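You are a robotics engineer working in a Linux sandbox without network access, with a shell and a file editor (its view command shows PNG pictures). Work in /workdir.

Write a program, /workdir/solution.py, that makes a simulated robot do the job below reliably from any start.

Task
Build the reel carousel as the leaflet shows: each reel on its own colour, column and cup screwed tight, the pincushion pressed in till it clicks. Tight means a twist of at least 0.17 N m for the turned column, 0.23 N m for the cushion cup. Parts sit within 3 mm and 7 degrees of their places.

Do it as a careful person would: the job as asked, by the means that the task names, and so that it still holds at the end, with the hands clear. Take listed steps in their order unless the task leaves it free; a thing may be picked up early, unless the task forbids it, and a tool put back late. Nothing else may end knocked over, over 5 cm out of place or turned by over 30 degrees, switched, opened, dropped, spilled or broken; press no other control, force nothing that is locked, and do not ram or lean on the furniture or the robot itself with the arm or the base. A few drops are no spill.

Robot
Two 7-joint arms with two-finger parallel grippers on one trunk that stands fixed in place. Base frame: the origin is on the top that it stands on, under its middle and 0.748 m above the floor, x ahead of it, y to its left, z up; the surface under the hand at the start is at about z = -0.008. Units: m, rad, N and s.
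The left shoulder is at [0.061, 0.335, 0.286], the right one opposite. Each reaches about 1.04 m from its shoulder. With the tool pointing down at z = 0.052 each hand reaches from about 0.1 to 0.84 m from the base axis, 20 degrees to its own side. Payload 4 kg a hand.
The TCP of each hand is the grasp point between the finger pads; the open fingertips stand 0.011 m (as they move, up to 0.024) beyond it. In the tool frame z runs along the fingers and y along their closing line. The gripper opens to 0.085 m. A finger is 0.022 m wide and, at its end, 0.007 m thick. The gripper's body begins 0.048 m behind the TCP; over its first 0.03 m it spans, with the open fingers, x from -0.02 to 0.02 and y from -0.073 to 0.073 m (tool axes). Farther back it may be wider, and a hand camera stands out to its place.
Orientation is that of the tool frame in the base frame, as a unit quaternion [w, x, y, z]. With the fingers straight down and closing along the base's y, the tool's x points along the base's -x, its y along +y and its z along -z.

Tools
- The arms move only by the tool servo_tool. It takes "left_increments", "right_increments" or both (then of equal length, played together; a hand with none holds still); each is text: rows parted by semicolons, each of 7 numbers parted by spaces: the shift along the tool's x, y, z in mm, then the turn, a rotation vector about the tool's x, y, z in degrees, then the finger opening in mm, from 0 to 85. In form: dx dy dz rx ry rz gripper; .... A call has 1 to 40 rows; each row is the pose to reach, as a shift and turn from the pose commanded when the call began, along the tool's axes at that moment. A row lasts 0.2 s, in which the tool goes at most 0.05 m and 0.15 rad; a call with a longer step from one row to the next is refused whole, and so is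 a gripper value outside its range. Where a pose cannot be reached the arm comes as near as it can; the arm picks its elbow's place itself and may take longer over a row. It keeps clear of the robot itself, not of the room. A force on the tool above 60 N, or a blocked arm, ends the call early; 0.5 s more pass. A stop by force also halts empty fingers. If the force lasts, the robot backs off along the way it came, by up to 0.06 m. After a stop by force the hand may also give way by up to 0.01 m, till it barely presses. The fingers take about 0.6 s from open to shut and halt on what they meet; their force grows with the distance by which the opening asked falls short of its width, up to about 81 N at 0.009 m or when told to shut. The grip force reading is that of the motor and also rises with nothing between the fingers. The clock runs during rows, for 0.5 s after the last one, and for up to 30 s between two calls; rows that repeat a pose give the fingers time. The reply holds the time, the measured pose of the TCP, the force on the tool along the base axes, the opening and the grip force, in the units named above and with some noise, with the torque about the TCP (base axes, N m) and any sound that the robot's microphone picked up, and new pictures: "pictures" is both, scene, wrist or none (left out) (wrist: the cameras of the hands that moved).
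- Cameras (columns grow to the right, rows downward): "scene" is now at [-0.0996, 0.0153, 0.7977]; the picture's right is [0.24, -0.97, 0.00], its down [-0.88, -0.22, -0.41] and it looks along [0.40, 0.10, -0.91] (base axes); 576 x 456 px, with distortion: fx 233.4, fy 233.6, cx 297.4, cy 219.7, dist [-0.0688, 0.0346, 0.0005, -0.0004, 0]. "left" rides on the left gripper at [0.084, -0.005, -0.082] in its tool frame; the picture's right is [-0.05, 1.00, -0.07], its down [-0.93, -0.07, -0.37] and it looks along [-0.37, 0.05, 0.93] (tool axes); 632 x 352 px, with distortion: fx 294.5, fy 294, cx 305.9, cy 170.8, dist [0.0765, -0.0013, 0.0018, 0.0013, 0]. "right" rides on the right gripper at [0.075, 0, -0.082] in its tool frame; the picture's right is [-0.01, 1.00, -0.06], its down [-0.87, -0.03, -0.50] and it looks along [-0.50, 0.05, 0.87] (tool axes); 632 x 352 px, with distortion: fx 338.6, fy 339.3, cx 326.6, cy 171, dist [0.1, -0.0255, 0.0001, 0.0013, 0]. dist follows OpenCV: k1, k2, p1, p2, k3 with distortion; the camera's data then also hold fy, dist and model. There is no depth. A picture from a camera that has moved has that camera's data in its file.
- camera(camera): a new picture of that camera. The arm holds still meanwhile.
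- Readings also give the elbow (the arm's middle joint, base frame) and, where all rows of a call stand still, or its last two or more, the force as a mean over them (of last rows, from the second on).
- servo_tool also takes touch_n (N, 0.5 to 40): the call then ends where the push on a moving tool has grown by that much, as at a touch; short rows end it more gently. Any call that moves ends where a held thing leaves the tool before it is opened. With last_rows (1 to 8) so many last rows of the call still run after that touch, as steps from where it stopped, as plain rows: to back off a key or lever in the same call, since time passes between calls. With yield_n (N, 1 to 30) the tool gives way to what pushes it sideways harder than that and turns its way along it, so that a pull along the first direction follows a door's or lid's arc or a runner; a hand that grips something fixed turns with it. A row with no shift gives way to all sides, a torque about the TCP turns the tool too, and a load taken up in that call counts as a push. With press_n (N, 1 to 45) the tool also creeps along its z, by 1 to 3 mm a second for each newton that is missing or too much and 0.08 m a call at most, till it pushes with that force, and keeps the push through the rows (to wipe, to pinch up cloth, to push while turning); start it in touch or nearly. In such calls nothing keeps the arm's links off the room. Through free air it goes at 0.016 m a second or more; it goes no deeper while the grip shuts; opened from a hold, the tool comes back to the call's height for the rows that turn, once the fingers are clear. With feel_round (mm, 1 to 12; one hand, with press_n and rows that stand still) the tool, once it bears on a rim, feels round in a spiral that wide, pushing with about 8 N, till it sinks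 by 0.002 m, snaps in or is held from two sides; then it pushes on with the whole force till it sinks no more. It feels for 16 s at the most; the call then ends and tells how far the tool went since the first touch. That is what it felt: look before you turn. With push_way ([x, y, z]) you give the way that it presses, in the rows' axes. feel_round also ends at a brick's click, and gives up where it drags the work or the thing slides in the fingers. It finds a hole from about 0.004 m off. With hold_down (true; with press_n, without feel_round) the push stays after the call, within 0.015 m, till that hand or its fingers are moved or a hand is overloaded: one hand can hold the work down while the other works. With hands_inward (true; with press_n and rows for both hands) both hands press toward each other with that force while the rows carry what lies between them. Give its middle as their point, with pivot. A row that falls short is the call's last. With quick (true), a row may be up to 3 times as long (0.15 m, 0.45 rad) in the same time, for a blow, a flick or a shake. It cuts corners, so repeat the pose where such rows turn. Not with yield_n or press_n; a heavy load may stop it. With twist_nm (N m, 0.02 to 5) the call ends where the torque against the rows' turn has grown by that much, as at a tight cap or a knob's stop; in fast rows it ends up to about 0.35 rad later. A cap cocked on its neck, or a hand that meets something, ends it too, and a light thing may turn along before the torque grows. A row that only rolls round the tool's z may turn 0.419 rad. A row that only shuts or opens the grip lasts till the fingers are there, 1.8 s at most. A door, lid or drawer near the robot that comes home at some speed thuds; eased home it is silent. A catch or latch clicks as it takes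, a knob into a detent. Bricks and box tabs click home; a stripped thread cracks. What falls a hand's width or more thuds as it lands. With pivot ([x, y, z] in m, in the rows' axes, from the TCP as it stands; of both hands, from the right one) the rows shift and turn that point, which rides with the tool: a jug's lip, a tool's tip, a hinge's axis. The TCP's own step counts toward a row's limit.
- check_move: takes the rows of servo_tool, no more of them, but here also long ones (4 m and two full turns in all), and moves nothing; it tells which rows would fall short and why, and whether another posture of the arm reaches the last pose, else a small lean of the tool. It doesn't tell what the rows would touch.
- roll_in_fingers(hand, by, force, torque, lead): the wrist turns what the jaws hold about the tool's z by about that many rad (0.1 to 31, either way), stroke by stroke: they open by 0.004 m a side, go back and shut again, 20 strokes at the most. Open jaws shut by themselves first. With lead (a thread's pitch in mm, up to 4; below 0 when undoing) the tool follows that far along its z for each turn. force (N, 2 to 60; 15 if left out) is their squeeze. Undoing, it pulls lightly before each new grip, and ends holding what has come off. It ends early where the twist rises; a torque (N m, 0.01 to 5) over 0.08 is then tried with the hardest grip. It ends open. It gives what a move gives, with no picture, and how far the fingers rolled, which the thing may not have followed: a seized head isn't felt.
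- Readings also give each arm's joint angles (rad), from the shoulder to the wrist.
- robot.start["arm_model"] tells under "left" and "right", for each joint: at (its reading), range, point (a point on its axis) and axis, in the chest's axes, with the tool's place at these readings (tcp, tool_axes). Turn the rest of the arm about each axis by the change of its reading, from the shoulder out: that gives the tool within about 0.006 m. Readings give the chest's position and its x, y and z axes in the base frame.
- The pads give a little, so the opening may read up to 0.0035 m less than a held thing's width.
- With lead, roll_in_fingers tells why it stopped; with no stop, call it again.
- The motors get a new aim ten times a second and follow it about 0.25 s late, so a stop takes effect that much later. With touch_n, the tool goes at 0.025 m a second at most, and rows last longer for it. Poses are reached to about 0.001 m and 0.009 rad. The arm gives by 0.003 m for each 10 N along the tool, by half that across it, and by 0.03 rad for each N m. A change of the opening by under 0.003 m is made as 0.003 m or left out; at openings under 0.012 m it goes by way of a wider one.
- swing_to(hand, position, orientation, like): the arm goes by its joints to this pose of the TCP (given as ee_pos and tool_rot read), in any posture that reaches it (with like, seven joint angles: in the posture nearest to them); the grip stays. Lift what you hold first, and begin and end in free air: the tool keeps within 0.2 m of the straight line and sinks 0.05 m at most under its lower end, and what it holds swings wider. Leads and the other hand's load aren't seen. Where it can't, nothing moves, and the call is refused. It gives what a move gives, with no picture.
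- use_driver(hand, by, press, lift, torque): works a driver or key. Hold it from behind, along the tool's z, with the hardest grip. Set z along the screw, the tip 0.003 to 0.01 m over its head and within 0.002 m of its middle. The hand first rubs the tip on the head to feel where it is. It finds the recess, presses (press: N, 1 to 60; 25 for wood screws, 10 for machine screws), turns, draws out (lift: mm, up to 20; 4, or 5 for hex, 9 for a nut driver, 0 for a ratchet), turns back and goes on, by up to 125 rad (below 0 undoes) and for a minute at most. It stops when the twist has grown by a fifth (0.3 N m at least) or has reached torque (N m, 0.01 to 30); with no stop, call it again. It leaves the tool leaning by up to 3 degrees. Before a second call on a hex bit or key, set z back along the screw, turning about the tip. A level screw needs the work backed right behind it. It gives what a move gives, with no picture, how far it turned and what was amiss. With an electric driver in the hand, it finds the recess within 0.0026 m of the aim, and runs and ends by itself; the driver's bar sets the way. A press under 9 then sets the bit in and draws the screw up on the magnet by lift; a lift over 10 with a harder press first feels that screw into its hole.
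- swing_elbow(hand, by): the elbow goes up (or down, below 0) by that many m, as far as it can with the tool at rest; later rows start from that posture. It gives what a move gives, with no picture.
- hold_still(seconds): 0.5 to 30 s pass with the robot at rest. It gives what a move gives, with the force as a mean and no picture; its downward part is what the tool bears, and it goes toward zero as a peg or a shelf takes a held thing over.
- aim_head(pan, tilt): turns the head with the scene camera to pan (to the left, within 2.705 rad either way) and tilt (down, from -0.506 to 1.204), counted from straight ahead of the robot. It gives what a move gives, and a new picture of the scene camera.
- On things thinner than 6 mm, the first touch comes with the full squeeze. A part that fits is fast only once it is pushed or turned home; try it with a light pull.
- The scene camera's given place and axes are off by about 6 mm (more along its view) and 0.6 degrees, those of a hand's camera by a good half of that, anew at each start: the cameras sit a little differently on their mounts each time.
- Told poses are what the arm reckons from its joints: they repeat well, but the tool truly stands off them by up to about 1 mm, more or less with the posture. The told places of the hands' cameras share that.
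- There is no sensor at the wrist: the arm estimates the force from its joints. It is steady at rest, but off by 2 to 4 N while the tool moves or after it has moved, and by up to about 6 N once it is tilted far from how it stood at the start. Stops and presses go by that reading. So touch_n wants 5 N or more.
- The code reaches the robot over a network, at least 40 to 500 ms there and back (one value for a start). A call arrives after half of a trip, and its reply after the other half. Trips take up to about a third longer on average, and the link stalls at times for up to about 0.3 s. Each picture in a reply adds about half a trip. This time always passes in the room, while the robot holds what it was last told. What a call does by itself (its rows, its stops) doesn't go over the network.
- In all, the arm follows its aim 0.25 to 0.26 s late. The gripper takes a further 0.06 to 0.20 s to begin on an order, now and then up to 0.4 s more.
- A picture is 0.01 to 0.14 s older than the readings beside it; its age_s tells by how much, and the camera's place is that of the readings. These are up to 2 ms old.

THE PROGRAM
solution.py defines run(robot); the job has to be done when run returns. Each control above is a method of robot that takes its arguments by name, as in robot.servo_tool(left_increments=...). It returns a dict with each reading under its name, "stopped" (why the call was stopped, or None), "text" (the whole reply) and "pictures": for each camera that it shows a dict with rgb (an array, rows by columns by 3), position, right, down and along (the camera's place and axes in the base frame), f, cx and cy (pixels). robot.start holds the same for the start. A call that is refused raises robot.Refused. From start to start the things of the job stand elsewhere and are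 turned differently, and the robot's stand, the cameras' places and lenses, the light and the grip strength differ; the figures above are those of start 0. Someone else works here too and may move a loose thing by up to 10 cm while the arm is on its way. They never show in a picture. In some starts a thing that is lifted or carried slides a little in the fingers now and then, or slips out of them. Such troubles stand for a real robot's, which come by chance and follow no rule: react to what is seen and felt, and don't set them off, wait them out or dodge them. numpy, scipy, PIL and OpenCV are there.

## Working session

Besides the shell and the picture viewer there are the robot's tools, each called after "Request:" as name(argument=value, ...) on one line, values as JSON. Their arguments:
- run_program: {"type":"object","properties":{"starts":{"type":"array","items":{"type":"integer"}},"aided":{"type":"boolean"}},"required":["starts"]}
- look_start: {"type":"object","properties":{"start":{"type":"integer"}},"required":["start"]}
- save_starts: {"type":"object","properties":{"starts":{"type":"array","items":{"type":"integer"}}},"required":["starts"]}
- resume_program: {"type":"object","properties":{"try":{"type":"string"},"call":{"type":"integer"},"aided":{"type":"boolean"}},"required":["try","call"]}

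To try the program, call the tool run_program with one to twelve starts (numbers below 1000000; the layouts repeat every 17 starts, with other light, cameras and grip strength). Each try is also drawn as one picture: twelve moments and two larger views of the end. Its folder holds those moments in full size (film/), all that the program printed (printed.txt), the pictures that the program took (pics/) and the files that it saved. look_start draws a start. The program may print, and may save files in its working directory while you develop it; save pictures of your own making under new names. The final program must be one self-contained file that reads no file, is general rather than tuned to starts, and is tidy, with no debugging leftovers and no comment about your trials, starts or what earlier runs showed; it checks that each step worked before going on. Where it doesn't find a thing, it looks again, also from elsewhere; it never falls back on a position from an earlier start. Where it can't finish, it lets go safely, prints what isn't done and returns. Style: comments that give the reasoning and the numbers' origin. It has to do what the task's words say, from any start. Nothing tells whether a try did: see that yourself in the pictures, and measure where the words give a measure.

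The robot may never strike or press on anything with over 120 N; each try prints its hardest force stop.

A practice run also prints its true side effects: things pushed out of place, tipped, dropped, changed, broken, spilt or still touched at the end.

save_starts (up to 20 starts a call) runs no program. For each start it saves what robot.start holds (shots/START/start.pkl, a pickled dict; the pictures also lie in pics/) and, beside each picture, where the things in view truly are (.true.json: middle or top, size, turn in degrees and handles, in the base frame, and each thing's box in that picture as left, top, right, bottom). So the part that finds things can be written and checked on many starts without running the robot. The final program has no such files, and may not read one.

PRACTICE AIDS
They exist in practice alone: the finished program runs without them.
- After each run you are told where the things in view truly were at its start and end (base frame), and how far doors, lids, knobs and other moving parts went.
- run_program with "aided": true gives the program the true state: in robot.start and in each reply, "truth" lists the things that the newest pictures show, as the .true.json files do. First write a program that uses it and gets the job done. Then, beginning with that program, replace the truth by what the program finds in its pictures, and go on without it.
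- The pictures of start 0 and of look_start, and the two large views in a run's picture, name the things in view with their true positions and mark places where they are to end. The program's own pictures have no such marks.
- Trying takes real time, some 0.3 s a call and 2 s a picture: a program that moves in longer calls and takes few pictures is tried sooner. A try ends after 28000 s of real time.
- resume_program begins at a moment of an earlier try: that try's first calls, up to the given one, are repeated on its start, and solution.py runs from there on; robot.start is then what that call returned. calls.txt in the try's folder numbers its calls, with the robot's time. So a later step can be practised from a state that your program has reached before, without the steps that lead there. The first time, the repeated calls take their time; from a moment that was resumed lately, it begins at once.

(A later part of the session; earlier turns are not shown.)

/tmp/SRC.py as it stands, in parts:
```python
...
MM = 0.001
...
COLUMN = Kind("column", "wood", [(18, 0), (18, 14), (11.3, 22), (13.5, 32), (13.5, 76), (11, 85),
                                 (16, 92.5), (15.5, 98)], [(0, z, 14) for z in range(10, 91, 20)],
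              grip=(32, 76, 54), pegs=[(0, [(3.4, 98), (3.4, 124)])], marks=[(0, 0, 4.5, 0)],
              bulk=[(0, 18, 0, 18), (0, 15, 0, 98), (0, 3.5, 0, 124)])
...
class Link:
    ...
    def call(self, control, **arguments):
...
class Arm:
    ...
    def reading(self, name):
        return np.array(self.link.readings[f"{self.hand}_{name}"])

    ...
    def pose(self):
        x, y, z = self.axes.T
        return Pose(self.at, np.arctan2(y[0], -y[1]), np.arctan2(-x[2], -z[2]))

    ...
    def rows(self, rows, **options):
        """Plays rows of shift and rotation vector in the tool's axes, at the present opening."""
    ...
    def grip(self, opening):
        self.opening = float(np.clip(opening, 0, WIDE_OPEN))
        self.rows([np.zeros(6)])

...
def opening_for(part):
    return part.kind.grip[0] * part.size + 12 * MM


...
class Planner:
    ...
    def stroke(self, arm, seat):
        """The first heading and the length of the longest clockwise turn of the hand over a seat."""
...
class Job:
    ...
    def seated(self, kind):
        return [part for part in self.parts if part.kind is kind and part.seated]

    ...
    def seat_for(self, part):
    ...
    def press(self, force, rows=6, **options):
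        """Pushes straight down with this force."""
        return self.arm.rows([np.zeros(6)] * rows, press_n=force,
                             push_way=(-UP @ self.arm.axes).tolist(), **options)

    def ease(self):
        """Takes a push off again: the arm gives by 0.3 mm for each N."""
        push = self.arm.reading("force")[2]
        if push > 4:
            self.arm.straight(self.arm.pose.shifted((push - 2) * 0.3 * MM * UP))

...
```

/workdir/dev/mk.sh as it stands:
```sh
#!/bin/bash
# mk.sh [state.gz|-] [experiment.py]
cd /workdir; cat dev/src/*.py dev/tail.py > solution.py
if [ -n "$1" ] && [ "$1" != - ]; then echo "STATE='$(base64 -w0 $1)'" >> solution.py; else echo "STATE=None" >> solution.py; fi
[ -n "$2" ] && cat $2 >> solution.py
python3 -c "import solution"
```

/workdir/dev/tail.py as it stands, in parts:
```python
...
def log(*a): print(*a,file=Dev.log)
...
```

```bash
cd /workdir && cat dev/src/i_eyes.py dev/src/j_plan.py
```

```text
# ---------------------------------------------------------------- keeping track

# In the order in which they are told apart: what is found is left out of the next search.
KIT = {HOLDER: 1, SHELF: 1, REEL: 6, COLUMN: 1, CUSHION: 1, CUP: 1, DOWEL: 6, THIMBLE: 2}
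ANY_HEIGHT = np.diag([0.01, 0.01, 0.01, 0, 0, 0.1])[[0, 1, 2, 5]]


class Eyes:
    """Takes the pictures and keeps the list of parts true to them."""

    def __init__(self, link, room, mover, parts):
        self.link, self.room, self.mover, self.parts = link, room, mover, parts
        self.tints, self.stations, self.fallen = {}, [], set()
        self.base, self.discs = None, None
        for middle in (np.zeros(3), *SHOULDER.values()):
            room.explain(middle, 0.06)

    def view(self, camera, reply):
        arm = self.mover.arms.get(camera)
        view = View(reply["pictures"][camera], arm.correction if arm else np.zeros(6))
        view.cover_balls(MAST)
        for other in self.mover.arms.values():
            view.cover_balls(stand_balls(camera) if other is arm else other.balls())
        if arm:
            view.cover_fingers(arm.at, arm.axes, min(arm.width, WIDE_OPEN), 1.5 * MM)
            self.stations.append(view.at)
        view.find_table(self.tints.get(camera))
        self.tints.setdefault(camera, view.table_tint)
        return view

    def picture(self, arm):
        return self.view(arm.hand, self.link.call("camera", camera=arm.hand))

    def overview(self, reply):
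        view = self.view("scene", reply)
        self.room.carve(view, 2.0, 2)
        self.room.find_walls()
        self.room.rebuild()
        return view

    def turn_head(self, pan):
        return self.overview(self.link.call("aim_head", pan=pan, tilt=1.1))

    def look_at(self, target, distance, arm=None, wish=None):
        """A view of the target: steep, cheap to reach and from a new side, or as wished.

        A wish is the hand's roll and lean, and how far off the picture's middle the target is.
        """
        options = []
        for arm in [arm] if arm else self.mover.arms.values():
            own, now = bearing(target - SHOULDER[arm.hand]), arm.pose
            rolled = wrap(now.heading - bearing(now.wrist - SHOULDER[arm.hand]))
            for roll, lean in product(np.arange(-2.5, 2.6, 0.5), np.arange(-1.05, 0.8, 0.35)):
                axes = Pose(target, own + roll, lean).axes
                for side, farther in product((0, -0.4, 0.4), (1, 1.25, 1.6)):
                    ray = axes @ arm.lens_axes @ unit(np.array([side, -0.1, 1]))
                    eye = target - farther * distance * ray
                    pose = Pose(eye - axes @ arm.lens_at, own + roll, lean)
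                    if wish:
                        cost = np.abs(np.subtract((roll, lean, side), wish)) @ [1, 4, 1]
                    else:
                        cost = (4 * (1 + ray[2]) + abs(side) + 0.5 * abs(lean) + 0.15 * abs(roll - rolled)
                                + 2 * norm(pose.at - now.at) + 3 * bool(arm.load)
                                + (norm(eye - self.stations[-12:]) < 0.08).sum())
                    if ray[2] < -0.5 and pose.at[2] > self.room.floor + 0.12:
                        options.append((cost + 3 * farther, arm, pose, eye))
        gauges = {arm: self.mover.gauge(arm, WIDE_OPEN, arm.load) for arm in self.mover.arms.values()}
        body = np.vstack([MAST, *map(stand_balls, SIDE)])
        for _, arm, pose, eye in sorted(options, key=lambda option: option[0]):
            if gauges[arm](pose) > 0.02 and gap(rod(eye, target, 0.01, 14)[:-1], body) > 0:
                if not arm.load:
                    arm.opening = WIDE_OPEN
                self.mover.travel(arm, pose, rest=1)
                return self.picture(arm)
        raise Trouble("no camera can get a look at the place")

    def places(self, view, reach=0.56):
        """A fine grid over the stretch of table that the view shows well."""
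        places = disc_of(min(reach, 0.9), 3 * MM) + [*view.at[:2], self.room.floor]
        rays = view.at - places
        places = places[(norm(rays) < np.minimum(reach, 1.8 * rays[:, 2]))
                        & self.room.top[self.room.index(places)]]
        return places[view.shows(view.project(places[:, None] + 0.01 * UP))[:, 0]]

    def spot_base(self):
        """The base as the head's camera sees it; the kit's size varies by some 8 %."""
        ahead = self.link.robot.start["head pan, tilt"][0]
        for pan in (ahead, ahead - 0.6, ahead + 0.6):
            view = self.turn_head(pan)
            places = self.places(view, 1.3)
            found = [result for size in np.arange(0.91, 1.11, 0.03) * MM
                     for result in detect(view, BASE, size, places)]
            base, match, _ = max(found, key=lambda result: result[1], default=(None, 0, 0))
            if match > 0.5:
                return base
        raise Trouble("the base is not to be seen")

    def go_round(self, arm, base):
        """Five very different views of the base, each with the base fitted to it alone."""
        sightings = []
        for distance, roll, lean, side in [(0.27, 2, 0, 0.4), (0.26, 1, -0.7, -0.4), (0.36, 0, 0.35, 0.4),
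                                           (0.26, -1, -0.7, 0.4), (0.27, -2, 0, -0.4)]:
            view = self.look_at(base.middle, distance, arm, (roll, lean, side))
            guesses = [base.moved((base.middle - view.at) * k) for k in np.arange(-0.09, 0.1, 0.015)]
            guess = max((slide(view, guess, disc_of(0.03, 0.002)) for guess in guesses),
                        key=lambda result: result[1])[0]
            sightings.append((view, fit(view, fit(view, guess, ANY_HEIGHT), ANY_HEIGHT)))
        return sightings

    def get_ready(self):
        """Finds the base, calibrates both hands' cameras and takes stock of the parts."""
        self.parts[:] = [self.spot_base()]
        self.update_room()
        sightings = [self.go_round(arm, self.parts[0]) for arm in self.mover.arms.values()]
        base, corrections = calibrate(sightings)
        views = [view for view, _ in sum(sightings, [])]
        if min(Outline(view, base).match() for view in views) < 0.6:
            raise Trouble("the views of the base don't agree")
        for arm, correction in zip(self.mover.arms.values(), corrections):
            arm.correction = correction
        self.base, self.parts[:], self.room.floor = base, [base], base.foot[2]
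        colours = np.median([disc_colours(view, base) for view in views], 0)
        self.discs = name_colours(colours, list(THREADS))
        for view in reversed(views):
            self.notice(view)

    def update_room(self):
        for row in cylinders_of(self.parts):
            self.room.explain(row[:3], max(row[6], row[7] * norm(row[3:5])))
        self.room.rebuild()

    def others(self, part):
        loads = [arm.load.carried(arm.at, arm.axes) for arm in self.mover.arms.values() if arm.load]
        return [other for other in self.parts if other is not part] + loads

    def missing(self, kind):
        return KIT[kind] - sum(part.kind is kind for part in self.others(None))

    def loose(self, *kinds):
        return [part for part in self.parts if part.kind in kinds and not part.seated]

    def notice(self, view):
        """Forgets the parts that have gone from their places, and adds those that are new."""
        for part in self.loose(*KIT):
            screens = self.others(part)
            if norm(part.middle - view.at) > 0.5 or Outline(view, part, screens).share < 0.7:
                continue
            bare = view.sample(view.table, view.project(blob_spots(part)[1])).mean()
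            match = slide(view, part, disc_of(0.004, 0.001), screens)[1]
            if match < 0.2 and bare > 0.6:
                self.parts.remove(part)
            elif part.kind is REEL and match > 0.5:
                part.thread.extend(thread_colours(view, part, screens))
        wanted = [kind for kind in KIT if self.missing(kind) > 0]
        places = self.places(view) if wanted else None
        for kind in wanted:
            if kind is not DOWEL or DOWEL in self.fallen:
                self.admit(view, detect(view, kind, self.base.size, places, self.others(None),
                                        kind in self.fallen))
        self.room.carve(view, 0.5, 3)
        self.update_room()

    def admit(self, view, found):
        for part, match, score in sorted(found, key=lambda result: -result[1] * result[2]):
            # A thimble mirrors the table, so its outline is the faintest.
            sure = match * score > (0.33 if part.kind in (THIMBLE, COLUMN, HOLDER) else 0.42)
            apart = cylinder_gap(np.r_[part.middle, 0][None], cylinders_of(self.parts)) > 3 * MM
            if sure and apart and self.missing(part.kind) > 0:
                if part.kind is REEL:
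                    part.thread.extend(thread_colours(view, part, self.parts))
                self.parts.append(part)
                if part.kind is HOLDER:
                    self.fill_holder(view, part)

    def fill_holder(self, view, holder):
        """Puts the dowels that are not on the carousel into the slots that show them best."""
        self.parts[:] = [part for part in self.parts
                         if part.kind is not DOWEL or part.seated or not part.upright]
        dowels = [Part(DOWEL, holder.point(x, 0, 6), np.eye(3), holder.size) for x in SLOTS]
        dowels.sort(key=lambda dowel: -Outline(view, dowel, [holder]).match())
        self.parts += dowels[:self.missing(DOWEL)]

    def search(self, found, focus, looks=14):
        """Looks over the table, from the focus outward, till found() says that it is enough."""
        cells = self.room.cells[::6, ::6][(self.room.top & (self.room.distances[..., 5] > 0))[::6, ::6]]
        cells = np.c_[cells, np.full(len(cells), self.room.floor)]
        cells = cells[np.minimum(*(norm(cells - shoulder) for shoulder in SHOULDER.values())) < 0.8]
        nearness = np.exp(-(norm(cells[:, None] - cells) / 0.1) ** 2)
        hope = 1 / (1 + (norm((cells - focus)[:, :2]) / 0.3) ** 3)
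        for _ in range(looks):
            if found():
                break
            best = (nearness @ hope).argmax()
            hope *= 1 - 0.7 * nearness[best]
            try:
                view = self.look_at(cells[best], 0.36)
            except Trouble:
                continue
            self.notice(view)
            # A part counts as seen only with all of it in the picture.
            whole = view.shows(view.project(cells[:, None] + 0.04 * level(around(6)) + 0.02 * UP))
            hope[whole.all(1) & (norm(cells - view.at) < 0.52)] *= 0.06
        return found()

    def confirm(self, view, part):
        """Measures a loose part anew in a close view; forgets it if it isn't there."""
        screens = self.others(part)
        turns = [0] if abs(part.axis[2]) > 0.7 and part.kind is not SHELF else [-0.1, 0, 0.1, np.pi]
        seen = settle(view, part, 0.01, turns, screens)
        there = Outline(view, seen, screens).match() > 0.33
        if there:
            part.become(seen)
        else:
            self.parts.remove(part)
        self.notice(view)
        if part not in self.parts:
            raise Trouble(f"the {part.kind.name} is not where it was")

    def sight_base(self, view):
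        """Measures the base anew, if enough of it shows; what sits on it goes along."""
        screens = self.others(self.base)
        if Outline(view, self.base, screens).share < 0.15:
            return
        seen = settle(view, self.base, 0.003, [-0.03, 0, 0.03], screens)
        if Outline(view, seen, screens).match() < 0.6:
            seen = settle(view, seen, 0.02, np.arange(-0.5, 0.51, 0.05), screens)
        seen = fit(view, seen, ANY_HEIGHT * [[1], [1], [0.03], [1]], screens)
        if Outline(view, seen, screens).match() < 0.45:
            raise Trouble("the base is not where it was")
        for part in self.parts:
            if part.seated:
                part.become(part.held(self.base.foot, self.base.axes).carried(seen.foot, seen.axes))
        self.base.become(seen)

    def sight_load(self, view, arm):
        """Measures how the held part sits in the fingers.

        The jaws centre it, so it can only have slid along the pads or swung between them.
        """
        part = arm.load.carried(arm.at, arm.axes)
        x, y, z = arm.axes.T
        none = np.zeros(3)
        freedom = np.array([[*x * MM, *none], [*z * MM, *none], [*y * MM, *none],
                            [*none, *y * 0.01], [*none, *part.axis * 0.05]])
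        kept = fit(view, part, 0.4 * freedom)
        guesses = [part.moved(none, turn_by(y * swing)) for swing in np.arange(-0.45, 0.46, 0.075)]
        slid = max((slide(view, guess, disc_of(0.014, 0.001, np.array([x, z]))) for guess in guesses),
                   key=lambda result: result[1])[0]
        slid = fit(view, slid, freedom * [[4], [4], [0.4], [8], [1]])
        matches = [Outline(view, guess).match() for guess in (kept, slid)]
        arm.load = (slid if matches[1] > matches[0] + 0.12 else kept).held(arm.at, arm.axes)
        if part.kind is REEL:
            arm.load.thread.extend(thread_colours(view, arm.load.carried(arm.at, arm.axes)))


# ---------------------------------------------------------------- choosing grips

def grasp_on(part, heading, lean):
    """The pose that has the part's axis 10 mm in from the pads' ends, or as near as its
    surroundings let the pads' lower corner come."""
    width, standing, lying = part.kind.grip
    if part.upright:
        centre, lowest = part.point(0, 0, standing + 8), part.point(0, 0, standing)[2]
    else:
        centre, lowest = part.point(0, 0, lying), part.bottom + 2 * MM
    tip, down = fingertip(width * part.size), Pose(centre, heading, lean).axes[:, 2]
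    at = centre - (tip - 0.01) * down
    corner = at[2] + tip * down[2] - 0.011 * abs(np.sin(lean))
    return Pose(at + max(lowest - corner, 0) * UP, heading, lean)


def placing(load, seat, heading):
    """The pose that stands the held part on the seat; a shelf's pegs decide the heading."""
    lean = -np.arctan2(load.axis[0], -load.axis[2])
    if load.kind is SHELF and seat.seated:
        pegs = bearing(Pose(seat.foot, heading, lean).axes @ load.axes[:, 0])
        heading += wrap(2 * (seat.yaw - pegs)) / 2
    return Pose(seat.foot - Pose(seat.foot, heading, lean).axes @ load.foot, heading, lean)


def opening_for(part):
    return part.kind.grip[0] * part.size + 12 * MM


def headroom(part):
    """How far over its grasp the fingertips are well clear of the part."""
    if not part.upright:
        return (2 * part.kind.radius + 25) * part.size
    return max(part.kind.height - part.kind.grip[1] + 25, 50) * part.size


class Planner:
    """Weighs poses: one point of cost is worth about 20 degrees of lean, or a 7 mm gap."""

    HEADINGS = around(24)
    DETOUR = 5

    def __init__(self, room, mover, parts):
        self.room, self.mover, self.parts = room, mover, parts
        self.failures = []

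    def strain(self, arm, gauge, pose, rise):
        cost = 0
        for stage in (pose, pose.shifted(rise * UP)):
            least = gauge(stage)
            if least < -0.01:
                return np.inf
            cost += (max(0.014 - least, 0) / 0.007) ** 2 + 4 * max(0.45 - posture(arm.hand, stage)[1], 0)
        for other, failed in self.failures:
            if other is arm and norm(failed.at - pose.at) < 0.03:
                cost += 2.5 * np.exp(-np.sum((failed.axes - pose.axes) ** 2) / 1.5)
        return cost

    def gauge_at(self, arm, seat):
        """The gauge for a hand at a part that sits here, without the parts that carry it."""
        skip = [part for part in self.parts if part.kind not in (BASE, HOLDER)
                and cylinder_gap(seat.balls(), part.cylinders()) < MM]
        return self.mover.gauge(arm, opening_for(seat), skip=skip)

    def stroke(self, arm, seat):
        """The first heading and the length of the longest clockwise turn of the hand over a seat."""
        gauge, own = self.gauge_at(arm, seat), bearing(seat.foot - SHOULDER[arm.hand])
        headings = own + np.arange(-2.5, 2.51, 0.1)
        runs = ndimage.label([gauge(grasp_on(seat, heading, 0.0)) > 0.012 for heading in headings])[0]
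        if not runs.any():
            return own, 0.0
        longest = headings[runs == np.bincount(runs)[1:].argmax() + 1]
        return longest[-1], longest[-1] - longest[0]

    def way_in(self, arm, load, seat):
        """The cost and the pose of setting the load on the seat."""
        poses = [placing(load, seat, heading) for heading in self.HEADINGS]
        extra = 0
        if seat.seated and load.kind in TIGHT:
            # A thread is started by rolling the wrist, so the part has to be on the tool's axis.
            first, length = self.stroke(arm, seat)
            poses, extra = [placing(load, seat, first)], 0.5 * (5 - length)
            if abs(poses[0].lean) > 0.06 or norm(load.foot[:2]) > 3 * MM or length < 0.8:
                return np.inf, None
        gauge, rise = self.gauge_at(arm, seat), headroom(seat)
        own = bearing(seat.foot - SHOULDER[arm.hand])
        return min(((self.strain(arm, gauge, pose, rise) + 0.1 * abs(wrap(pose.heading - own)) + extra,
                     pose) for pose in poses), key=lambda option: option[0])

    def way_down(self, arm, load, seat, near):
        """The cost and the pose of standing the load on the table, for a better grip."""
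        plain = grasp_on(seat, 0.0, 0.0)
        next_arm = min(self.mover.arms.values(), key=lambda other: (other is not arm) + min(
            self.way_in(other, seat.moved(np.zeros(3), turn_z(turn)).held(plain.at, plain.axes), seat)[0]
            for turn in (around(4) / 2 if seat.kind is SHELF else [0])))
        cells = self.room.cells[::5, ::5][self.room.top[::5, ::5]]
        spots = np.c_[cells, np.full(len(cells), self.room.floor)]
        costs = 2 * norm(spots - near) + 20 * np.maximum(0.15 - spots[:, 0], 0)
        for hand in (arm.hand, next_arm.hand):
            costs += 20 * np.maximum(abs(norm((spots - SHOULDER[hand])[:, :2]) - 0.46) - 0.15, 0)
        cylinders, options = cylinders_of(self.parts), []
        for k in np.argsort(costs)[:300]:
            ball = np.r_[spots[k] + 0.01 * UP, load.kind.radius * load.size][None]
            room = min(cylinder_gap(ball, cylinders), self.room.thing_gap(ball),
                       self.room.wall_gap(ball) - 0.03)
            if room > 0.012:
                options.append((costs[k] + 40 * max(0.06 - room, 0), k))
        best = np.inf, None
        for cost, k in sorted(options)[:60:3]:
            if cost < best[0] - 0.3:
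                more, pose = self.way_in(arm, load, Part(load.kind, spots[k], np.eye(3), load.size))
                best = min(best, (cost + more, pose), key=lambda option: option[0])
        return best

    def grasp(self, part, seat):
        """The arm and the pose to take the part with, so that it can go on to its seat."""
        if part.upright:
            families = [(self.HEADINGS, lean) for lean in np.arange(-0.8, 0.81, 0.2)]
            if part.kind is SHELF:
                families = [([heading, heading + np.pi], lean) for heading in self.HEADINGS[:12]
                            for lean in (0, -0.25, 0.25, -0.5, 0.5, -0.75, 0.75)]
        else:
            # With the wrist leaning toward the part's top, a lean the other way stands it up.
            families = [([bearing(side * part.axis)], side * lean) for side in (1, -1)
                        for lean in np.arange(0.3, 1.1, 0.15)]
        options = []
        for arm in self.mover.arms.values():
            gauge, now = self.mover.gauge(arm, opening_for(part), skip=[part]), arm.pose
            for headings, lean in families:
                poses = [grasp_on(part, heading, lean) for heading in headings]
                costs = [self.strain(arm, gauge, pose, headroom(part)) + norm(pose.at - now.at)
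                         + 0.1 * abs(wrap(pose.heading - now.heading)) for pose in poses]
                options.append((min(costs) + 3 * abs(abs(lean) - (0 if part.upright else 0.75)),
                                arm, poses[int(np.argmin(costs))]))
        options.sort(key=lambda option: option[0])
        best = np.inf, None, None
        for detour in (0, self.DETOUR):
            for cost, arm, pose in options:
                if cost + detour < best[0] - 0.2:
                    load = part.held(pose.at, pose.axes)
                    more = (self.way_down(arm, load, seat, part.foot) if detour
                            else self.way_in(arm, load, seat))[0]
                    best = min(best, (cost + detour + more, arm, pose), key=lambda option: option[0])
        if not best[1]:
            raise Trouble(f"no hand can get at the {part.kind.name}")
        return best[1:]
```

```bash
cd /workdir && cat dev/src/k_job.py dev/x6.py
```

```text
# ---------------------------------------------------------------- the job

# In the leaflet's order: the height of each part's foot over the table when it is home, and
# how far above that it first meets its stud, hole or peg (mm); the push that takes it home.
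Joint = namedtuple("Joint", "height way push")
JOINTS = {COLUMN: Joint(22, 12, 8), DOWEL: Joint(4, 18, 20), REEL: Joint(22, 46, 6),
          SHELF: Joint(120, 26, 6), CUP: Joint(140, 6, 8), CUSHION: Joint(158, 8, 10),
          THIMBLE: Joint(128, 14, 6)}
TIGHT = {COLUMN: 0.17, CUP: 0.23}


class Job:
    def __init__(self, robot):
        self.link, self.room, self.parts = Link(robot), Room(), []
        self.mover = Mover(self.link, self.room, self.parts)
        self.eyes = Eyes(self.link, self.room, self.mover, self.parts)
        self.planner = Planner(self.room, self.mover, self.parts)
        self.arm, self.aim, self.last_seen = self.mover.arms["left"], None, {}

    def seated(self, kind):
        return [part for part in self.parts if part.kind is kind and part.seated]

    def seats(self, kind):
        base, height = self.eyes.base, JOINTS[kind].height
        # The leaflet has the shelf's pegs in line with the red and the white disc.
        axes = base.axes @ turn_z(bearing(HOLES[self.eyes.discs.index("red")]))
        if kind in (DOWEL, REEL):
            feet = base.world(HOLES + height * UP)
        elif kind is THIMBLE:
            feet = [self.seated(SHELF)[0].point(x, 0, height - JOINTS[SHELF].height) for x in PEGS]
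        else:
            feet = [base.point(0, 0, height)]
        seats = [Part(kind, foot, axes, base.size) for foot in feet]
        for seat in seats:
            seat.seated = True
        return seats

    def seat_for(self, part):
        seats = self.seats(part.kind)
        if part.seated:
            return min(seats, key=lambda seat: norm(seat.foot - part.foot))
        free = [k for k, seat in enumerate(seats)
                if all(norm((seat.foot - other.foot)[:2]) > 0.02 for other in self.seated(part.kind))]
        if part.kind is not REEL or not part.thread:
            return seats[free[0]]
        reels = [part] + [reel for reel in self.eyes.loose(REEL) if reel is not part and reel.thread]
        name = name_colours([np.median(reel.thread, 0) for reel in reels],
                            [self.eyes.discs[k] for k in free])[0]
        return seats[self.eyes.discs.index(name)]

    def press(self, force, rows=6, **options):
        """Pushes straight down with this force."""
        return self.arm.rows([np.zeros(6)] * rows, press_n=force,
                             push_way=(-UP @ self.arm.axes).tolist(), **options)

    def ease(self):
        """Takes a push off again: the arm gives by 0.3 mm for each N."""
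        push = self.arm.reading("force")[2]
        if push > 4:
            self.arm.straight(self.arm.pose.shifted((push - 2) * 0.3 * MM * UP))

    def check_grip(self):
        arm, load = self.arm, self.arm.load
        short = load.kind.grip[0] * load.size - arm.width
        if not -4 * MM < short < 6 * MM or arm.width < arm.opening + MM:
            raise Trouble(f"the fingers don't hold the {load.kind.name}")

    def pick(self, kind):
        focus = self.last_seen.get(kind, self.eyes.base.foot)
        if not self.eyes.search(lambda: self.eyes.loose(kind), focus):
            self.eyes.fallen.add(kind)
            raise Trouble(f"no {kind.name} is to be seen")
        part = min(self.eyes.loose(kind), key=lambda part: norm(part.foot - self.eyes.base.foot))
        self.last_seen[kind] = part.foot
        arm, pose = self.arm, self.aim = self.planner.grasp(part, self.seat_for(part))
        arm.opening, rise = opening_for(part), headroom(part) * UP
        self.mover.travel(arm, pose.shifted(rise), rest=1)
        self.eyes.confirm(self.eyes.picture(arm), part)
        heading = pose.heading if part.upright else bearing(part.axis * pose.lean)
        pose = grasp_on(part, heading, pose.lean)
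        if norm(pose.at - self.aim.at) > 8 * MM or abs(wrap(heading - self.aim.heading)) > 0.2:
            return
        arm.straight(pose.shifted(rise * 0.7))
        if arm.straight(pose, 5 * MM, touch_n=8):
            raise Trouble(f"the fingers met something on their way to the {kind.name}")
        if norm(arm.at - pose.at) > 0.7 * MM:
            arm.straight(pose)
        arm.grip(max(kind.grip[0] * part.size - 9 * MM, MM))
        arm.load = part.held(arm.at, arm.axes)
        arm.load.foot[1] = 0
        self.parts.remove(part)
        self.check_grip()
        arm.straight(arm.pose.shifted(rise), 12 * MM)
        self.check_grip()

    def carry(self, pose):
        """Brings the load to a pose, and measures it and the base from there."""
        self.mover.travel(self.arm, pose, rest=1)
        self.check_grip()
        view = self.eyes.picture(self.arm)
        self.eyes.sight_load(view, self.arm)
        self.eyes.sight_base(view)

    def let_go(self):
        arm = self.arm
        self.ease()
        part = arm.load.carried(arm.at, arm.axes)
        part.axes = turn_z(part.yaw)
        arm.grip(opening_for(part))
        arm.load = None
        self.parts.append(part)
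        return part

    def rise_from(self, part):
        self.arm.straight(self.arm.pose.shifted(headroom(part) * UP), 15 * MM, rest=1)

    def stand_down(self, seat):
        """Stands the load on the table, to be gripped anew by either hand."""
        arm = self.arm
        pose = self.aim = self.planner.way_down(arm, arm.load, seat, arm.at)[1]
        if not pose:
            raise Trouble(f"there is no room to put the {seat.kind.name} down")
        spot = arm.load.carried(pose.at, pose.axes)
        self.carry(pose.shifted(0.03 * UP))
        pose = placing(arm.load, spot, pose.heading)
        arm.straight(pose.shifted(6 * MM * UP), 10 * MM)
        arm.straight(pose.shifted(-4 * MM * UP), 1.5 * MM, touch_n=5)
        part = self.let_go()
        part.foot[2] = self.room.floor
        self.eyes.fallen.add(part.kind)
        self.rise_from(part)

    def deliver(self):
        arm, kind = self.arm, self.arm.load.kind
        seat = self.seat_for(arm.load)
        cost, pose = self.planner.way_in(arm, arm.load, seat)
        if cost > 12:
            return self.stand_down(seat)
        self.aim, way = pose, JOINTS[kind].way * seat.size
        self.carry(pose.shifted((way + 0.016) * UP))
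        seat = self.seat_for(arm.load)
        pose = placing(arm.load, seat, pose.heading)
        if norm(pose.at - self.aim.at) > 6 * MM or abs(pose.lean - self.aim.lean) > 0.06:
            return None
        self.last_seen[kind] = seat.foot
        for _ in range(2):
            arm.straight(pose.shifted((way + 4 * MM) * UP), 8 * MM)
        arm.straight(pose.shifted(-2 * MM * UP), 2 * MM, touch_n=5)
        self.check_grip()
        if arm.at[2] - pose.at[2] > way - 3 * MM:
            self.press(8, 3, feel_round=4)
        self.press(JOINTS[kind].push)
        self.check_grip()
        if kind is not CUP and arm.at[2] - pose.at[2] > way - 2 * MM:
            raise Trouble(f"the {kind.name} did not go in")
        part = self.let_go()
        part.seated = True
        return None

    def screw(self, part):
        arm, seat = self.arm, self.seat_for(part)
        first, length = self.planner.stroke(arm, seat)
        for _ in range(8):
            arm.straight(grasp_on(part, arm.pose.heading, 0.0))
            arm.grip(part.kind.grip[0] * part.size - 5 * MM)
            height = arm.at[2]
            stopped = arm.roll(length, press_n=12, twist_nm=0.2)
            self.ease()
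            arm.grip(opening_for(part))
            part.foot[2] += arm.at[2] - height
            if stopped:
                return
            arm.roll(-length)

    def finish(self, part):
        if part.kind in TIGHT:
            self.screw(part)
        self.rise_from(part)
        view = self.eyes.picture(self.arm)
        self.eyes.sight_base(view)
        seat = self.seat_for(part)
        screens = [other for other in self.eyes.others(part)]
        seen = fit(view, settle(view, seat, 0.003, [0], screens), ANY_HEIGHT, screens)
        print("   seen", part.kind.name, ((seen.foot - seat.foot) * 1000).round(1), "felt", ((part.foot - seat.foot) * 1000).round(1), "yaw", round(wrap(2 * (seen.yaw - seat.yaw)) / 2, 3), "match %.2f" % Outline(view, seen, screens).match())
        part.become(seat)
        if part.kind is SHELF:
            part.axes = seen.axes
        part.checked = True

    def recover(self):
        arm = self.arm
        if self.aim:
            self.planner.failures.append((arm, self.aim))
        if arm.load:
            try:
                self.check_grip()
            except Trouble:
                self.eyes.fallen.add(arm.load.kind)
                self.last_seen[arm.load.kind] = arm.at
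                arm.grip(max(opening_for(arm.load), arm.width + 8 * MM))
                arm.load = None
        if self.aim and norm((arm.at - self.aim.at)[:2]) < 0.03:
            arm.straight(arm.pose.shifted(max(self.aim.at[2] + 0.07 - arm.at[2], 0) * UP), 12 * MM)

    def install(self, kind):
        troubles = 0
        while sum(part.checked for part in self.seated(kind)) < KIT[kind]:
            unchecked = [part for part in self.seated(kind) if not part.checked]
            try:
                if unchecked:
                    self.finish(unchecked[0])
                elif self.arm.load:
                    self.deliver()
                else:
                    self.aim = None
                    self.pick(kind)
            except Trouble as trouble:
                print(f"Trying again: {trouble}.")
                troubles += 1
                self.recover()
                if troubles > 4:
                    raise

    def prepare(self):
        self.eyes.overview(self.link.robot.start)
        self.eyes.turn_head(-0.5)
        self.mover.unwind()
        self.eyes.get_ready()
        self.eyes.search(lambda: not any(map(self.eyes.missing, KIT)), self.eyes.base.foot)

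    def build(self):
        if not self.eyes.base:
            self.prepare()
        for kind in JOINTS:
            self.install(kind)
        self.mover.park(self.arm)


def run(robot):
    Job(robot).build()
def experiment(j):
    a=j.arm; part=j.seated(COLUMN)[0]
    def hold(t=0.5):
        r=j.link.call('hold_still',seconds=t); log('      hold',a.at*1000,r['left_force'],r['left_moment'])
    hold(); hold(2)
    for d in (1,1,-1,-1): a.rows([(d*MM,0,0,0,0,0)])
    for d in (-20,20): a.rows([(0,0,d*MM,0,0,0)]); hold(); hold(1)
    first,length=j.planner.stroke(a,j.seat_for(part)); log(first,length)
    # empty strokes: false stops?
    a.roll(length,twist_nm=0.15); a.roll(a.pose.heading-first if a.pose.heading<first else -length)
    for k in range(7):
        a.grip(part.kind.grip[0]*part.size-4*MM); h=a.pose.heading
        st=a.roll(length,press_n=15,twist_nm=0.2); hold()
        if st: break
        j.ease(); a.grip(opening_for(part)); a.roll(-length)
    j.ease(); a.grip(opening_for(part)); hold()
    v=j.eyes.picture(a); j.eyes.sight_base(v); log(terr(j.seat_for(part)))
```

```bash
cd /workdir; ls runs; cat runs/013_start9/log.txt | cut -c1-330; cat runs/013_start9/calls.txt | tail -5 | cut -c1-300
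```

```text
002_start1
003_start0
004_start17
005_start17
006_start17
007_start17
008_start17
009_start1
009_start14
010_start11
010_start12
010_start14
010_start15
010_start16
010_start2
010_start3
010_start4
010_start5
010_start7
010_start9
011_start8
011_start9
012_start8
012_start9
013_start9
  #70 hold_still {'seconds': 0.5}
      hold [313.7 180.9 119.5] [-1.6, 1.2, -0.6] [-0.01, 0.0, 0.05]
  #71 hold_still {'seconds': 2}
      hold [313.7 180.9 119.5] [-1.7, 1.2, -0.7] [-0.02, -0.02, 0.05]
  #72 t183 l n1  [313.6 182.1 119.6] h1.96 l-0.01 F [-1.0, 1.3, -0.5] Mz 0.07 w42.8/43 g0 e0.03 
  #73 t184 l n1  [312.2 182.5 119.8] h1.96 l-0.01 F [-0.9, -0.1, -0.9] Mz -0.03 w42.8/43 g0 e0.03 
  #74 t185 l n1  [312.4 181.6 119.8] h1.96 l-0.01 F [-1.4, 0.5, -0.5] Mz 0.02 w42.8/43 g0 e0.03 
  #75 t186 l n1  [313.9 180.8 119.7] h1.96 l-0.01 F [-2.7, 1.2, -0.4] Mz 0.05 w42.8/43 g0 e0.03 
  #76 t187 l n1  [313.6 180.  139.5] h1.96 l-0.01 F [0.0, -1.0, 0.6] Mz 0.03 w42.8/43 g0 e0.03 
  #77 hold_still {'seconds': 0.5}
      hold [313.4 180.  139.5] [0.0, -1.0, 0.3] [0.21, -0.02, 0.03]
  #78 hold_still {'seconds': 1}
      hold [313.4 180.  139.6] [0.1, -0.9, 0.3] [0.19, -0.01, 0.03]
  #79 t191 l n1  [312.7 180.5 119.7] h1.96 l-0.01 F [-0.5, 1.3, 0.3] Mz 0.07 w42.8/43 g0 e0.03 
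  #80 hold_still {'seconds': 0.5}
      hold [313.1 180.7 119.5] [-0.8, 1.4, 0.8] [0.0, -0.03, 0.01]
  #81 hold_still {'seconds': 1}
      hold [313.1 180.6 119.5] [-0.6, 1.8, 0.9] [-0.04, 0.0, 0.01]
1.9673946203565504 5.000000000000004
  #82 t201 l n13 {'twist_nm': 0.15} [313.2 180.2 119.2] h-3.04 l0.00 F [1.8, -0.4, 0.1] Mz 0.01 w42.8/43 g0 e0.36 
  #83 t206 l n13  [313.9 180.3 119.7] h1.97 l-0.02 F [-0.3, -0.5, 0.8] Mz -0.03 w42.8/43 g0 e0.26 
  #84 t207 l n1  [314.  180.7 119.6] h1.97 l-0.02 F [1.4, 0.3, 0.9] Mz -0.06 w30.4/27 g18 e0.26 
  #85 t211 l n13 {'press_n': 15, 'twist_nm': 0.2} [314.2 180.6 112.6] h0.91 l-0.01 F [-1.2, -0.7, 0.7] Mz -0.01 w30.4/27 g17 e0.17 stopped in row 4 (left hand): the torque grew by the amount asked; the commanded pose is now the measured one
  #86 hold_still {'seconds': 0.5}
      hold [314.2 180.6 112.6] [-2.9, -0.3, 0.5] [0.22, 0.09, 0.01]
  #87 t213 l n1  [314.7 180.5 112.7] h0.91 l-0.01 F [-1.1, -0.6, 0.6] Mz 0.08 w43.2/43 g0 e0.17 
  #88 hold_still {'seconds': 0.5}
      hold [314.6 180.5 112.7] [-1.0, -0.5, 0.7] [0.21, 0.13, 0.08]
  #89 picture left
  base [ 0.1  0.  -0.3] dyaw-0.002 yaw38.8 share0.69 m0.96  err[ 1.2  0.3 -0.8] tilt0 carousel
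 err[ 1.2  0.3 -5.5] tilt0 turned
== END #89 t215 cpu1
85 210.6 s servo_tool
86 211.8 s hold_still
87 213.3 s servo_tool
88 214.6 s hold_still
89 214.9 s camera
```

View /workdir/start0/pics/000_scene.png

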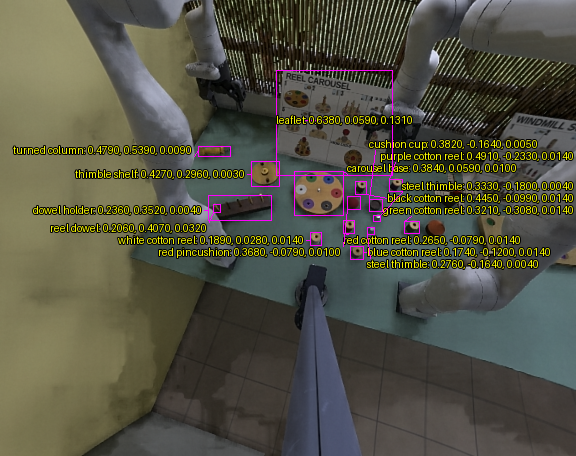

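```bash
cd /workdir && cat > dev/x7.py <<'E'
def experiment(j):
    a=j.arm; part=j.seated(COLUMN)[0]
    def tr():
        r=j.link.call('camera',camera='scene')
        log('      ',[(t['name'],(np.array(t['centre'])*1000).round(1),t['yaw']) for t in r['truth'] if t['name'] in('carousel base','turned column')], r['left_moment'])
    def roll(angle,step=0.4,lead=2*MM,**o):
        turns = np.linspace(0, angle, int(abs(angle) / step) + 2)[1:]
        return a.rows([(0,0,lead*t/2/np.pi,0,0,t) for t in turns],**o)['stopped']
    first,length=j.planner.stroke(a,j.seat_for(part)); tr()
    for k in range(7):
        a.grip(part.kind.grip[0]*part.size-10*MM); h=a.pose.heading; q=a.reading('joint angles')[6]
        st=roll(length,twist_nm=0.25,**({'press_n':10} if k!=0 else {})); tr()
        if st and k>2: break
        j.ease(); a.grip(opening_for(part)); a.roll(-((h-a.pose.heading)%(2*np.pi)))
    j.press(25,8); tr()
    for tw in (0.3,0.45,0.6,0.8,1.1,1.5):
        st=roll(0.4,0.03,twist_nm=tw,press_n=25 if tw<0.7 else 40); tr()
    j.ease(); a.grip(opening_for(part)); tr()
E
dev/mk.sh runs/012_start9/s0069.gz dev/x7.py
```

```text
(no output)
```

Request:
resume_program(try="012_start9", call=69, aided=true)

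```text
start 9: the program ran to its end; ended at 179 s after 1 calls; force stops 0; side effects: the hand isn't clear of rc column; picture: runs/014_start9/film.png
truly, at the start (base frame, m): carousel base middle [0.314, 0.18, 0.015], turned -81.0 degrees; red cotton reel middle [0.448, 0.082, 0.019], turned 31.0 degrees; blue cotton reel middle [0.268, -0.212, 0.019], turned 91.0 degrees; green cotton reel middle [0.451, 0.209, 0.019], turned 64.0 degrees; white cotton reel middle [0.453, -0.215, 0.019], turned -61.0 degrees; purple cotton reel middle [0.137, -0.05, 0.019], turned 153.0 degrees; black cotton reel middle [0.153, -0.102, 0.019], turned 104.0 degrees; thimble shelf middle [0.474, 0.371, 0.009], turned -125.0 degrees; steel thimble middle [0.415, -0.026, 0.01], turned -120.0 degrees; steel thimble middle [0.31, -0.028, 0.01], turned 178.0 degrees; turned column middle [0.353, 0.594, 0.015], turned -52.0 degrees; cushion cup middle [0.473, -0.015, 0.011], turned 100.0 degrees; red pincushion middle [0.5, -0.267, 0.016], turned 108.0 degrees; dowel holder middle [0.316, 0.406, 0.01], turned -96.0 degrees; mill roof middle [0.264, -0.286, 0.031], turned -123.0 degrees; leaflet middle [0.651, 0.109, 0.131], turned -95.0 degrees
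truly, at the end (base frame, m): carousel base middle [0.314, 0.18, 0.015], turned -81.0 degrees; red cotton reel middle [0.448, 0.082, 0.019], turned 31.0 degrees; blue cotton reel middle [0.268, -0.212, 0.019], turned 91.0 degrees; green cotton reel middle [0.451, 0.209, 0.019], turned 64.0 degrees; white cotton reel middle [0.453, -0.215, 0.019], turned -61.0 degrees; purple cotton reel middle [0.137, -0.05, 0.019], turned 153.0 degrees; black cotton reel middle [0.153, -0.102, 0.019], turned 104.0 degrees; thimble shelf middle [0.474, 0.371, 0.009], turned -125.0 degrees; steel thimble middle [0.415, -0.026, 0.01], turned -120.0 degrees; steel thimble middle [0.31, -0.028, 0.01], turned 178.0 degrees; turned column middle [0.314, 0.18, 0.084], turned -68.0 degrees; cushion cup middle [0.473, -0.015, 0.011], turned 100.0 degrees; red pincushion middle [0.5, -0.267, 0.016], turned 108.0 degrees; dowel holder middle [0.316, 0.406, 0.01], turned -96.0 degrees; leaflet middle [0.651, 0.109, 0.131], turned -95.0 degrees; mill tower middle [0.296, -0.457, 0.056], turned -90.0 degrees
0).round(1),t['yaw']) for t in r['truth'] if t['name'] in('carousel base','turned column')], r['left_moment'])
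                                                                                                                                                    ~^^^^^^^^^^^^^^^
KeyError: 'left_moment'
```

```bash
cd /workdir && cat runs/014_start9/log.txt | cut -c1-260
```

```text
Traceback (most recent call last):
  File "solution.py", line 1784, in run
    if 'experiment' in globals(): experiment(Job(robot))
                                  ~~~~~~~~~~^^^^^^^^^^^^
  File "solution.py", line 1798, in experiment
    first,length=j.planner.stroke(a,j.seat_for(part)); tr()
                                                       ~~^^
  File "solution.py", line 1794, in tr
    log('      ',[(t['name'],(np.array(t['centre'])*1000).round(1),t['yaw']) for t in r['truth'] if t['name'] in('carousel base','turned column')], r['left_moment'])
                                                                                                                                                    ~^^^^^^^^^^^^^^^
KeyError: 'left_moment'

== END #70 t178 cpu1
```

```bash
cd /workdir && sed -i "s/, r\['left_moment'\])/)/" dev/x7.py && dev/mk.sh runs/012_start9/s0069.gz dev/x7.py
```

```text
(no output)
```

Request:
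resume_program(try="012_start9", call=69, aided=true)

```text
start 9: the program ran to its end; ended at 280 s after 43 calls; force stops 0; side effects: rc column is still touched; picture: runs/015_start9/film.png
truly, at the start (base frame, m): carousel base middle [0.314, 0.18, 0.015], turned -81.0 degrees; red cotton reel middle [0.448, 0.082, 0.019], turned 31.0 degrees; blue cotton reel middle [0.268, -0.212, 0.019], turned 91.0 degrees; green cotton reel middle [0.451, 0.209, 0.019], turned 64.0 degrees; white cotton reel middle [0.453, -0.215, 0.019], turned -61.0 degrees; purple cotton reel middle [0.137, -0.05, 0.019], turned 153.0 degrees; black cotton reel middle [0.153, -0.102, 0.019], turned 104.0 degrees; thimble shelf middle [0.474, 0.371, 0.009], turned -125.0 degrees; steel thimble middle [0.415, -0.026, 0.01], turned -120.0 degrees; steel thimble middle [0.31, -0.028, 0.01], turned 178.0 degrees; turned column middle [0.353, 0.594, 0.015], turned -52.0 degrees; cushion cup middle [0.473, -0.015, 0.011], turned 100.0 degrees; red pincushion middle [0.5, -0.267, 0.016], turned 108.0 degrees; dowel holder middle [0.316, 0.406, 0.01], turned -96.0 degrees; mill roof middle [0.264, -0.286, 0.031], turned -123.0 degrees; leaflet middle [0.651, 0.109, 0.131], turned -95.0 degrees
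truly, at the end (base frame, m): carousel base middle [0.32, 0.179, 0.015], turned -105.0 degrees; red cotton reel middle [0.448, 0.082, 0.019], turned 31.0 degrees; blue cotton reel middle [0.268, -0.212, 0.019], turned 91.0 degrees; green cotton reel middle [0.451, 0.209, 0.019], turned 64.0 degrees; white cotton reel middle [0.453, -0.215, 0.019], turned -61.0 degrees; purple cotton reel middle [0.137, -0.05, 0.019], turned 153.0 degrees; black cotton reel middle [0.153, -0.102, 0.019], turned 104.0 degrees; thimble shelf middle [0.474, 0.371, 0.009], turned -125.0 degrees; steel thimble middle [0.415, -0.026, 0.01], turned -120.0 degrees; steel thimble middle [0.31, -0.028, 0.01], turned 178.0 degrees; turned column middle [0.32, 0.179, 0.08], turned 135.0 degrees; cushion cup middle [0.473, -0.015, 0.011], turned 100.0 degrees; red pincushion middle [0.5, -0.267, 0.016], turned 108.0 degrees; dowel holder middle [0.316, 0.406, 0.01], turned -96.0 degrees; leaflet middle [0.651, 0.109, 0.131], turned -95.0 degrees; mill tower middle [0.296, -0.457, 0.056], turned -90.0 degrees
```

```bash
cd /workdir && cat runs/015_start9/log.txt | sed 's/array//g; s/the commanded pose is now the measured one//' | cut -c1-230
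```

```text
       [('carousel base', ([314., 180.,  15.]), -81.0), ('turned column', ([314., 180.,  84.]), -68.0)]
  #71 t180 l n1  [313.7 180.9 119.6] h1.96 l-0.01 F [-1.8, 1.0, -0.1] Mz 0.06 w30.4/21 g38 e0.03 
  #72 t186 l n13 {'twist_nm': 0.25} [314.4 181.5 118.9] h-3.04 l-0.00 F [-2.8, 3.6, 2.2] Mz 0.06 w30.4/21 g38 e0.36 
       [('carousel base', ([316., 183.,  15.]), -84.0), ('turned column', ([316., 183.,  83.]), 6.0)]
  #74 t187 l n1  [313.6 180.4 117.7] h-3.04 l-0.00 F [-1.2, 0.4, -0.9] Mz 0.12 w43.2/43 g0 e0.36 
  #75 t191 l n13  [314.1 179.9 118.1] h1.97 l-0.01 F [0.1, -0.4, 0.1] Mz -0.01 w43.2/43 g0 e0.27 
  #76 t193 l n1  [314.2 180.4 118.5] h1.96 l-0.01 F [3.5, 1.1, -0.3] Mz -0.02 w30.4/21 g46 e0.27 
  #77 t206 l n13 {'twist_nm': 0.25, 'press_n': 10} [314.6 180.8 116.9] h-3.03 l0.01 F [-0.9, 1.7, 11.1] Mz 0.06 w30.0/21 g46 e0.00 
       [('carousel base', ([313., 181.,  15.]), -84.0), ('turned column', ([313., 181.,  82.]), 82.0)]
  #79 t208 l n1  [314.4 180.9 116.9] h-3.04 l0.00 F [0.8, 0.1, 2.9] Mz 0.03 w30.0/21 g46 e0.00 
  #80 t209 l n1  [313.2 180.9 115.9] h-3.04 l0.00 F [-2.7, -1.3, 1.6] Mz 0.01 w42.8/43 g0 e0.00 
  #81 t214 l n13  [313.4 180.4 116.1] h1.97 l-0.01 F [0.9, -1.5, 2.0] Mz -0.08 w42.8/43 g0 e0.26 
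  #82 t215 l n1  [313.5 180.6 116.2] h1.97 l-0.00 F [1.2, -1.3, 2.8] Mz -0.08 w30.0/21 g37 e0.26 
  #83 t223 l n13 {'twist_nm': 0.25, 'press_n': 10} [313.1 181.5 115.5] h-1.18 l0.00 F [-0.8, -0.9, 0.8] Mz -0.03 w30.0/21 g38 e0.05 stopped in row 9 (left hand): the torque grew by the amount asked; 
       [('carousel base', ([313., 181.,  15.]), -84.0), ('turned column', ([313., 181.,  81.]), -99.0)]
  #85 t224 l n1  [313.1 181.5 115.4] h-1.18 l0.00 F [-1.0, -1.3, 0.3] Mz -0.04 w42.8/43 g0 e0.05 
  #86 t228 l n8  [313.8 181.3 115.2] h1.97 l0.00 F [-0.9, 0.2, 1.0] Mz 0.0 w42.8/43 g0 e0.32 
  #87 t229 l n1  [313.3 181.5 115.9] h1.97 l-0.00 F [0.6, 0.8, 1.1] Mz 0.03 w30.0/21 g38 e0.32 
  #88 t238 l n13 {'twist_nm': 0.25, 'press_n': 10} [313.4 180.9 115.1] h-3.03 l0.01 F [-1.3, -1.8, 10.2] Mz 0.16 w30.0/21 g46 e0.01 
       [('carousel base', ([313., 181.,  15.]), -84.0), ('turned column', ([313., 181.,  80.]), -26.0)]
  #90 t240 l n1  [313.3 181.  115.1] h-3.04 l0.01 F [0.0, -2.9, 4.6] Mz 0.15 w30.0/21 g46 e0.01 
  #91 t241 l n1  [312.9 181.8 113.7] h-3.04 l0.00 F [-1.0, -3.0, 2.0] Mz 0.16 w42.8/43 g0 e0.01 
  #92 t246 l n13  [313.2 181.3 114.3] h1.97 l-0.00 F [-1.9, -1.5, 0.8] Mz 0.06 w42.8/43 g0 e0.29 
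  #93 t247 l n1  [313.2 181.5 114.2] h1.96 l-0.00 F [-1.7, -1.3, 1.4] Mz 0.1 w30.4/21 g39 e0.29 
  #94 t253 l n13 {'twist_nm': 0.25, 'press_n': 10} [313.7 181.3 112.9] h-1.21 l0.00 F [1.0, -0.4, 0.8] Mz -0.08 w30.0/21 g39 e0.06 stopped in row 9 (left hand): the torque grew by the amount asked; 
       [('carousel base', ([313., 182.,  15.]), -84.0), ('turned column', ([313., 182.,  80.]), 162.0)]
  #96 t256 l n8 {'press_n': 25} [313.9 181.2 112.3] h-1.21 l-0.01 F [-2.9, 4.0, 23.4] Mz -0.08 w30.0/21 g38 e0.06 
       [('carousel base', ([313., 182.,  15.]), -84.0), ('turned column', ([313., 182.,  80.]), 162.0)]
  #98 t260 l n14 {'twist_nm': 0.3, 'press_n': 25} [313.2 180.3 107.7] h-1.47 l-0.00 F [-2.1, 0.2, -0.3] Mz -0.04 w30.0/21 g38 e0.05 stopped in row 11 (left hand): the torque grew by the amount asked; 
       [('carousel base', ([313., 182.,  15.]), -84.0), ('turned column', ([313., 182.,  80.]), 156.0)]
  #100 t262 l n14 {'twist_nm': 0.45, 'press_n': 25} [313.7 180.2 106.1] h-1.52 l-0.00 F [-2.5, 0.8, 0.5] Mz 0.16 w30.0/21 g38 e0.05 stopped in row 3 (left hand): the torque grew by the amount asked; 
       [('carousel base', ([313., 182.,  15.]), -84.0), ('turned column', ([313., 182.,  80.]), 156.0)]
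  #102 t266 l n14 {'twist_nm': 0.6, 'press_n': 25} [313.2 179.4  96.6] h-1.90 l-0.00 F [-6.2, -0.9, 22.6] Mz 0.29 w31.2/21 g40 e0.03 
       [('carousel base', ([313., 182.,  15.]), -84.0), ('turned column', ([313., 182.,  80.]), 156.0)]
  #104 t268 l n14 {'twist_nm': 0.8, 'press_n': 40} [313.2 179.9  90.9] h-1.97 l-0.00 F [-2.3, 2.2, 1.3] Mz 0.28 w28.3/21 g46 e0.03 stopped in row 5 (left hand): the torque grew by the amount asked; 
       [('carousel base', ([314., 182.,  15.]), -85.0), ('turned column', ([314., 182.,  80.]), 155.0)]
  #106 t270 l n14 {'twist_nm': 1.1, 'press_n': 40} [314.8 179.5  90.9] h-2.02 l-0.00 F [-2.6, 1.2, 2.8] Mz 0.3 w28.3/21 g46 e0.03 stopped in row 4 (left hand): the torque grew by the amount asked; 
       [('carousel base', ([315., 182.,  15.]), -87.0), ('turned column', ([315., 182.,  80.]), 153.0)]
  #108 t276 l n14 {'twist_nm': 1.5, 'press_n': 40} [319.9 176.4  90.7] h-2.37 l-0.00 F [-3.9, -0.6, 41.0] Mz 1.47 w28.9/21 g46 e0.01 
       [('carousel base', ([321., 178.,  15.]), -103.0), ('turned column', ([321., 178.,  80.]), 137.0)]
  #110 t278 l n1  [318.7 176.9  90.8] h-2.41 l-0.00 F [0.4, -0.4, 8.7] Mz 0.28 w28.3/21 g46 e0.01 
  #111 t279 l n1  [318.7 176.9  91.3] h-2.41 l-0.00 F [-2.7, 0.0, 2.1] Mz -0.1 w42.8/43 g0 e0.01 
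       [('carousel base', ([320., 179.,  15.]), -105.0), ('turned column', ([320., 179.,  80.]), 135.0)]
== END #112 t279 cpu1
```

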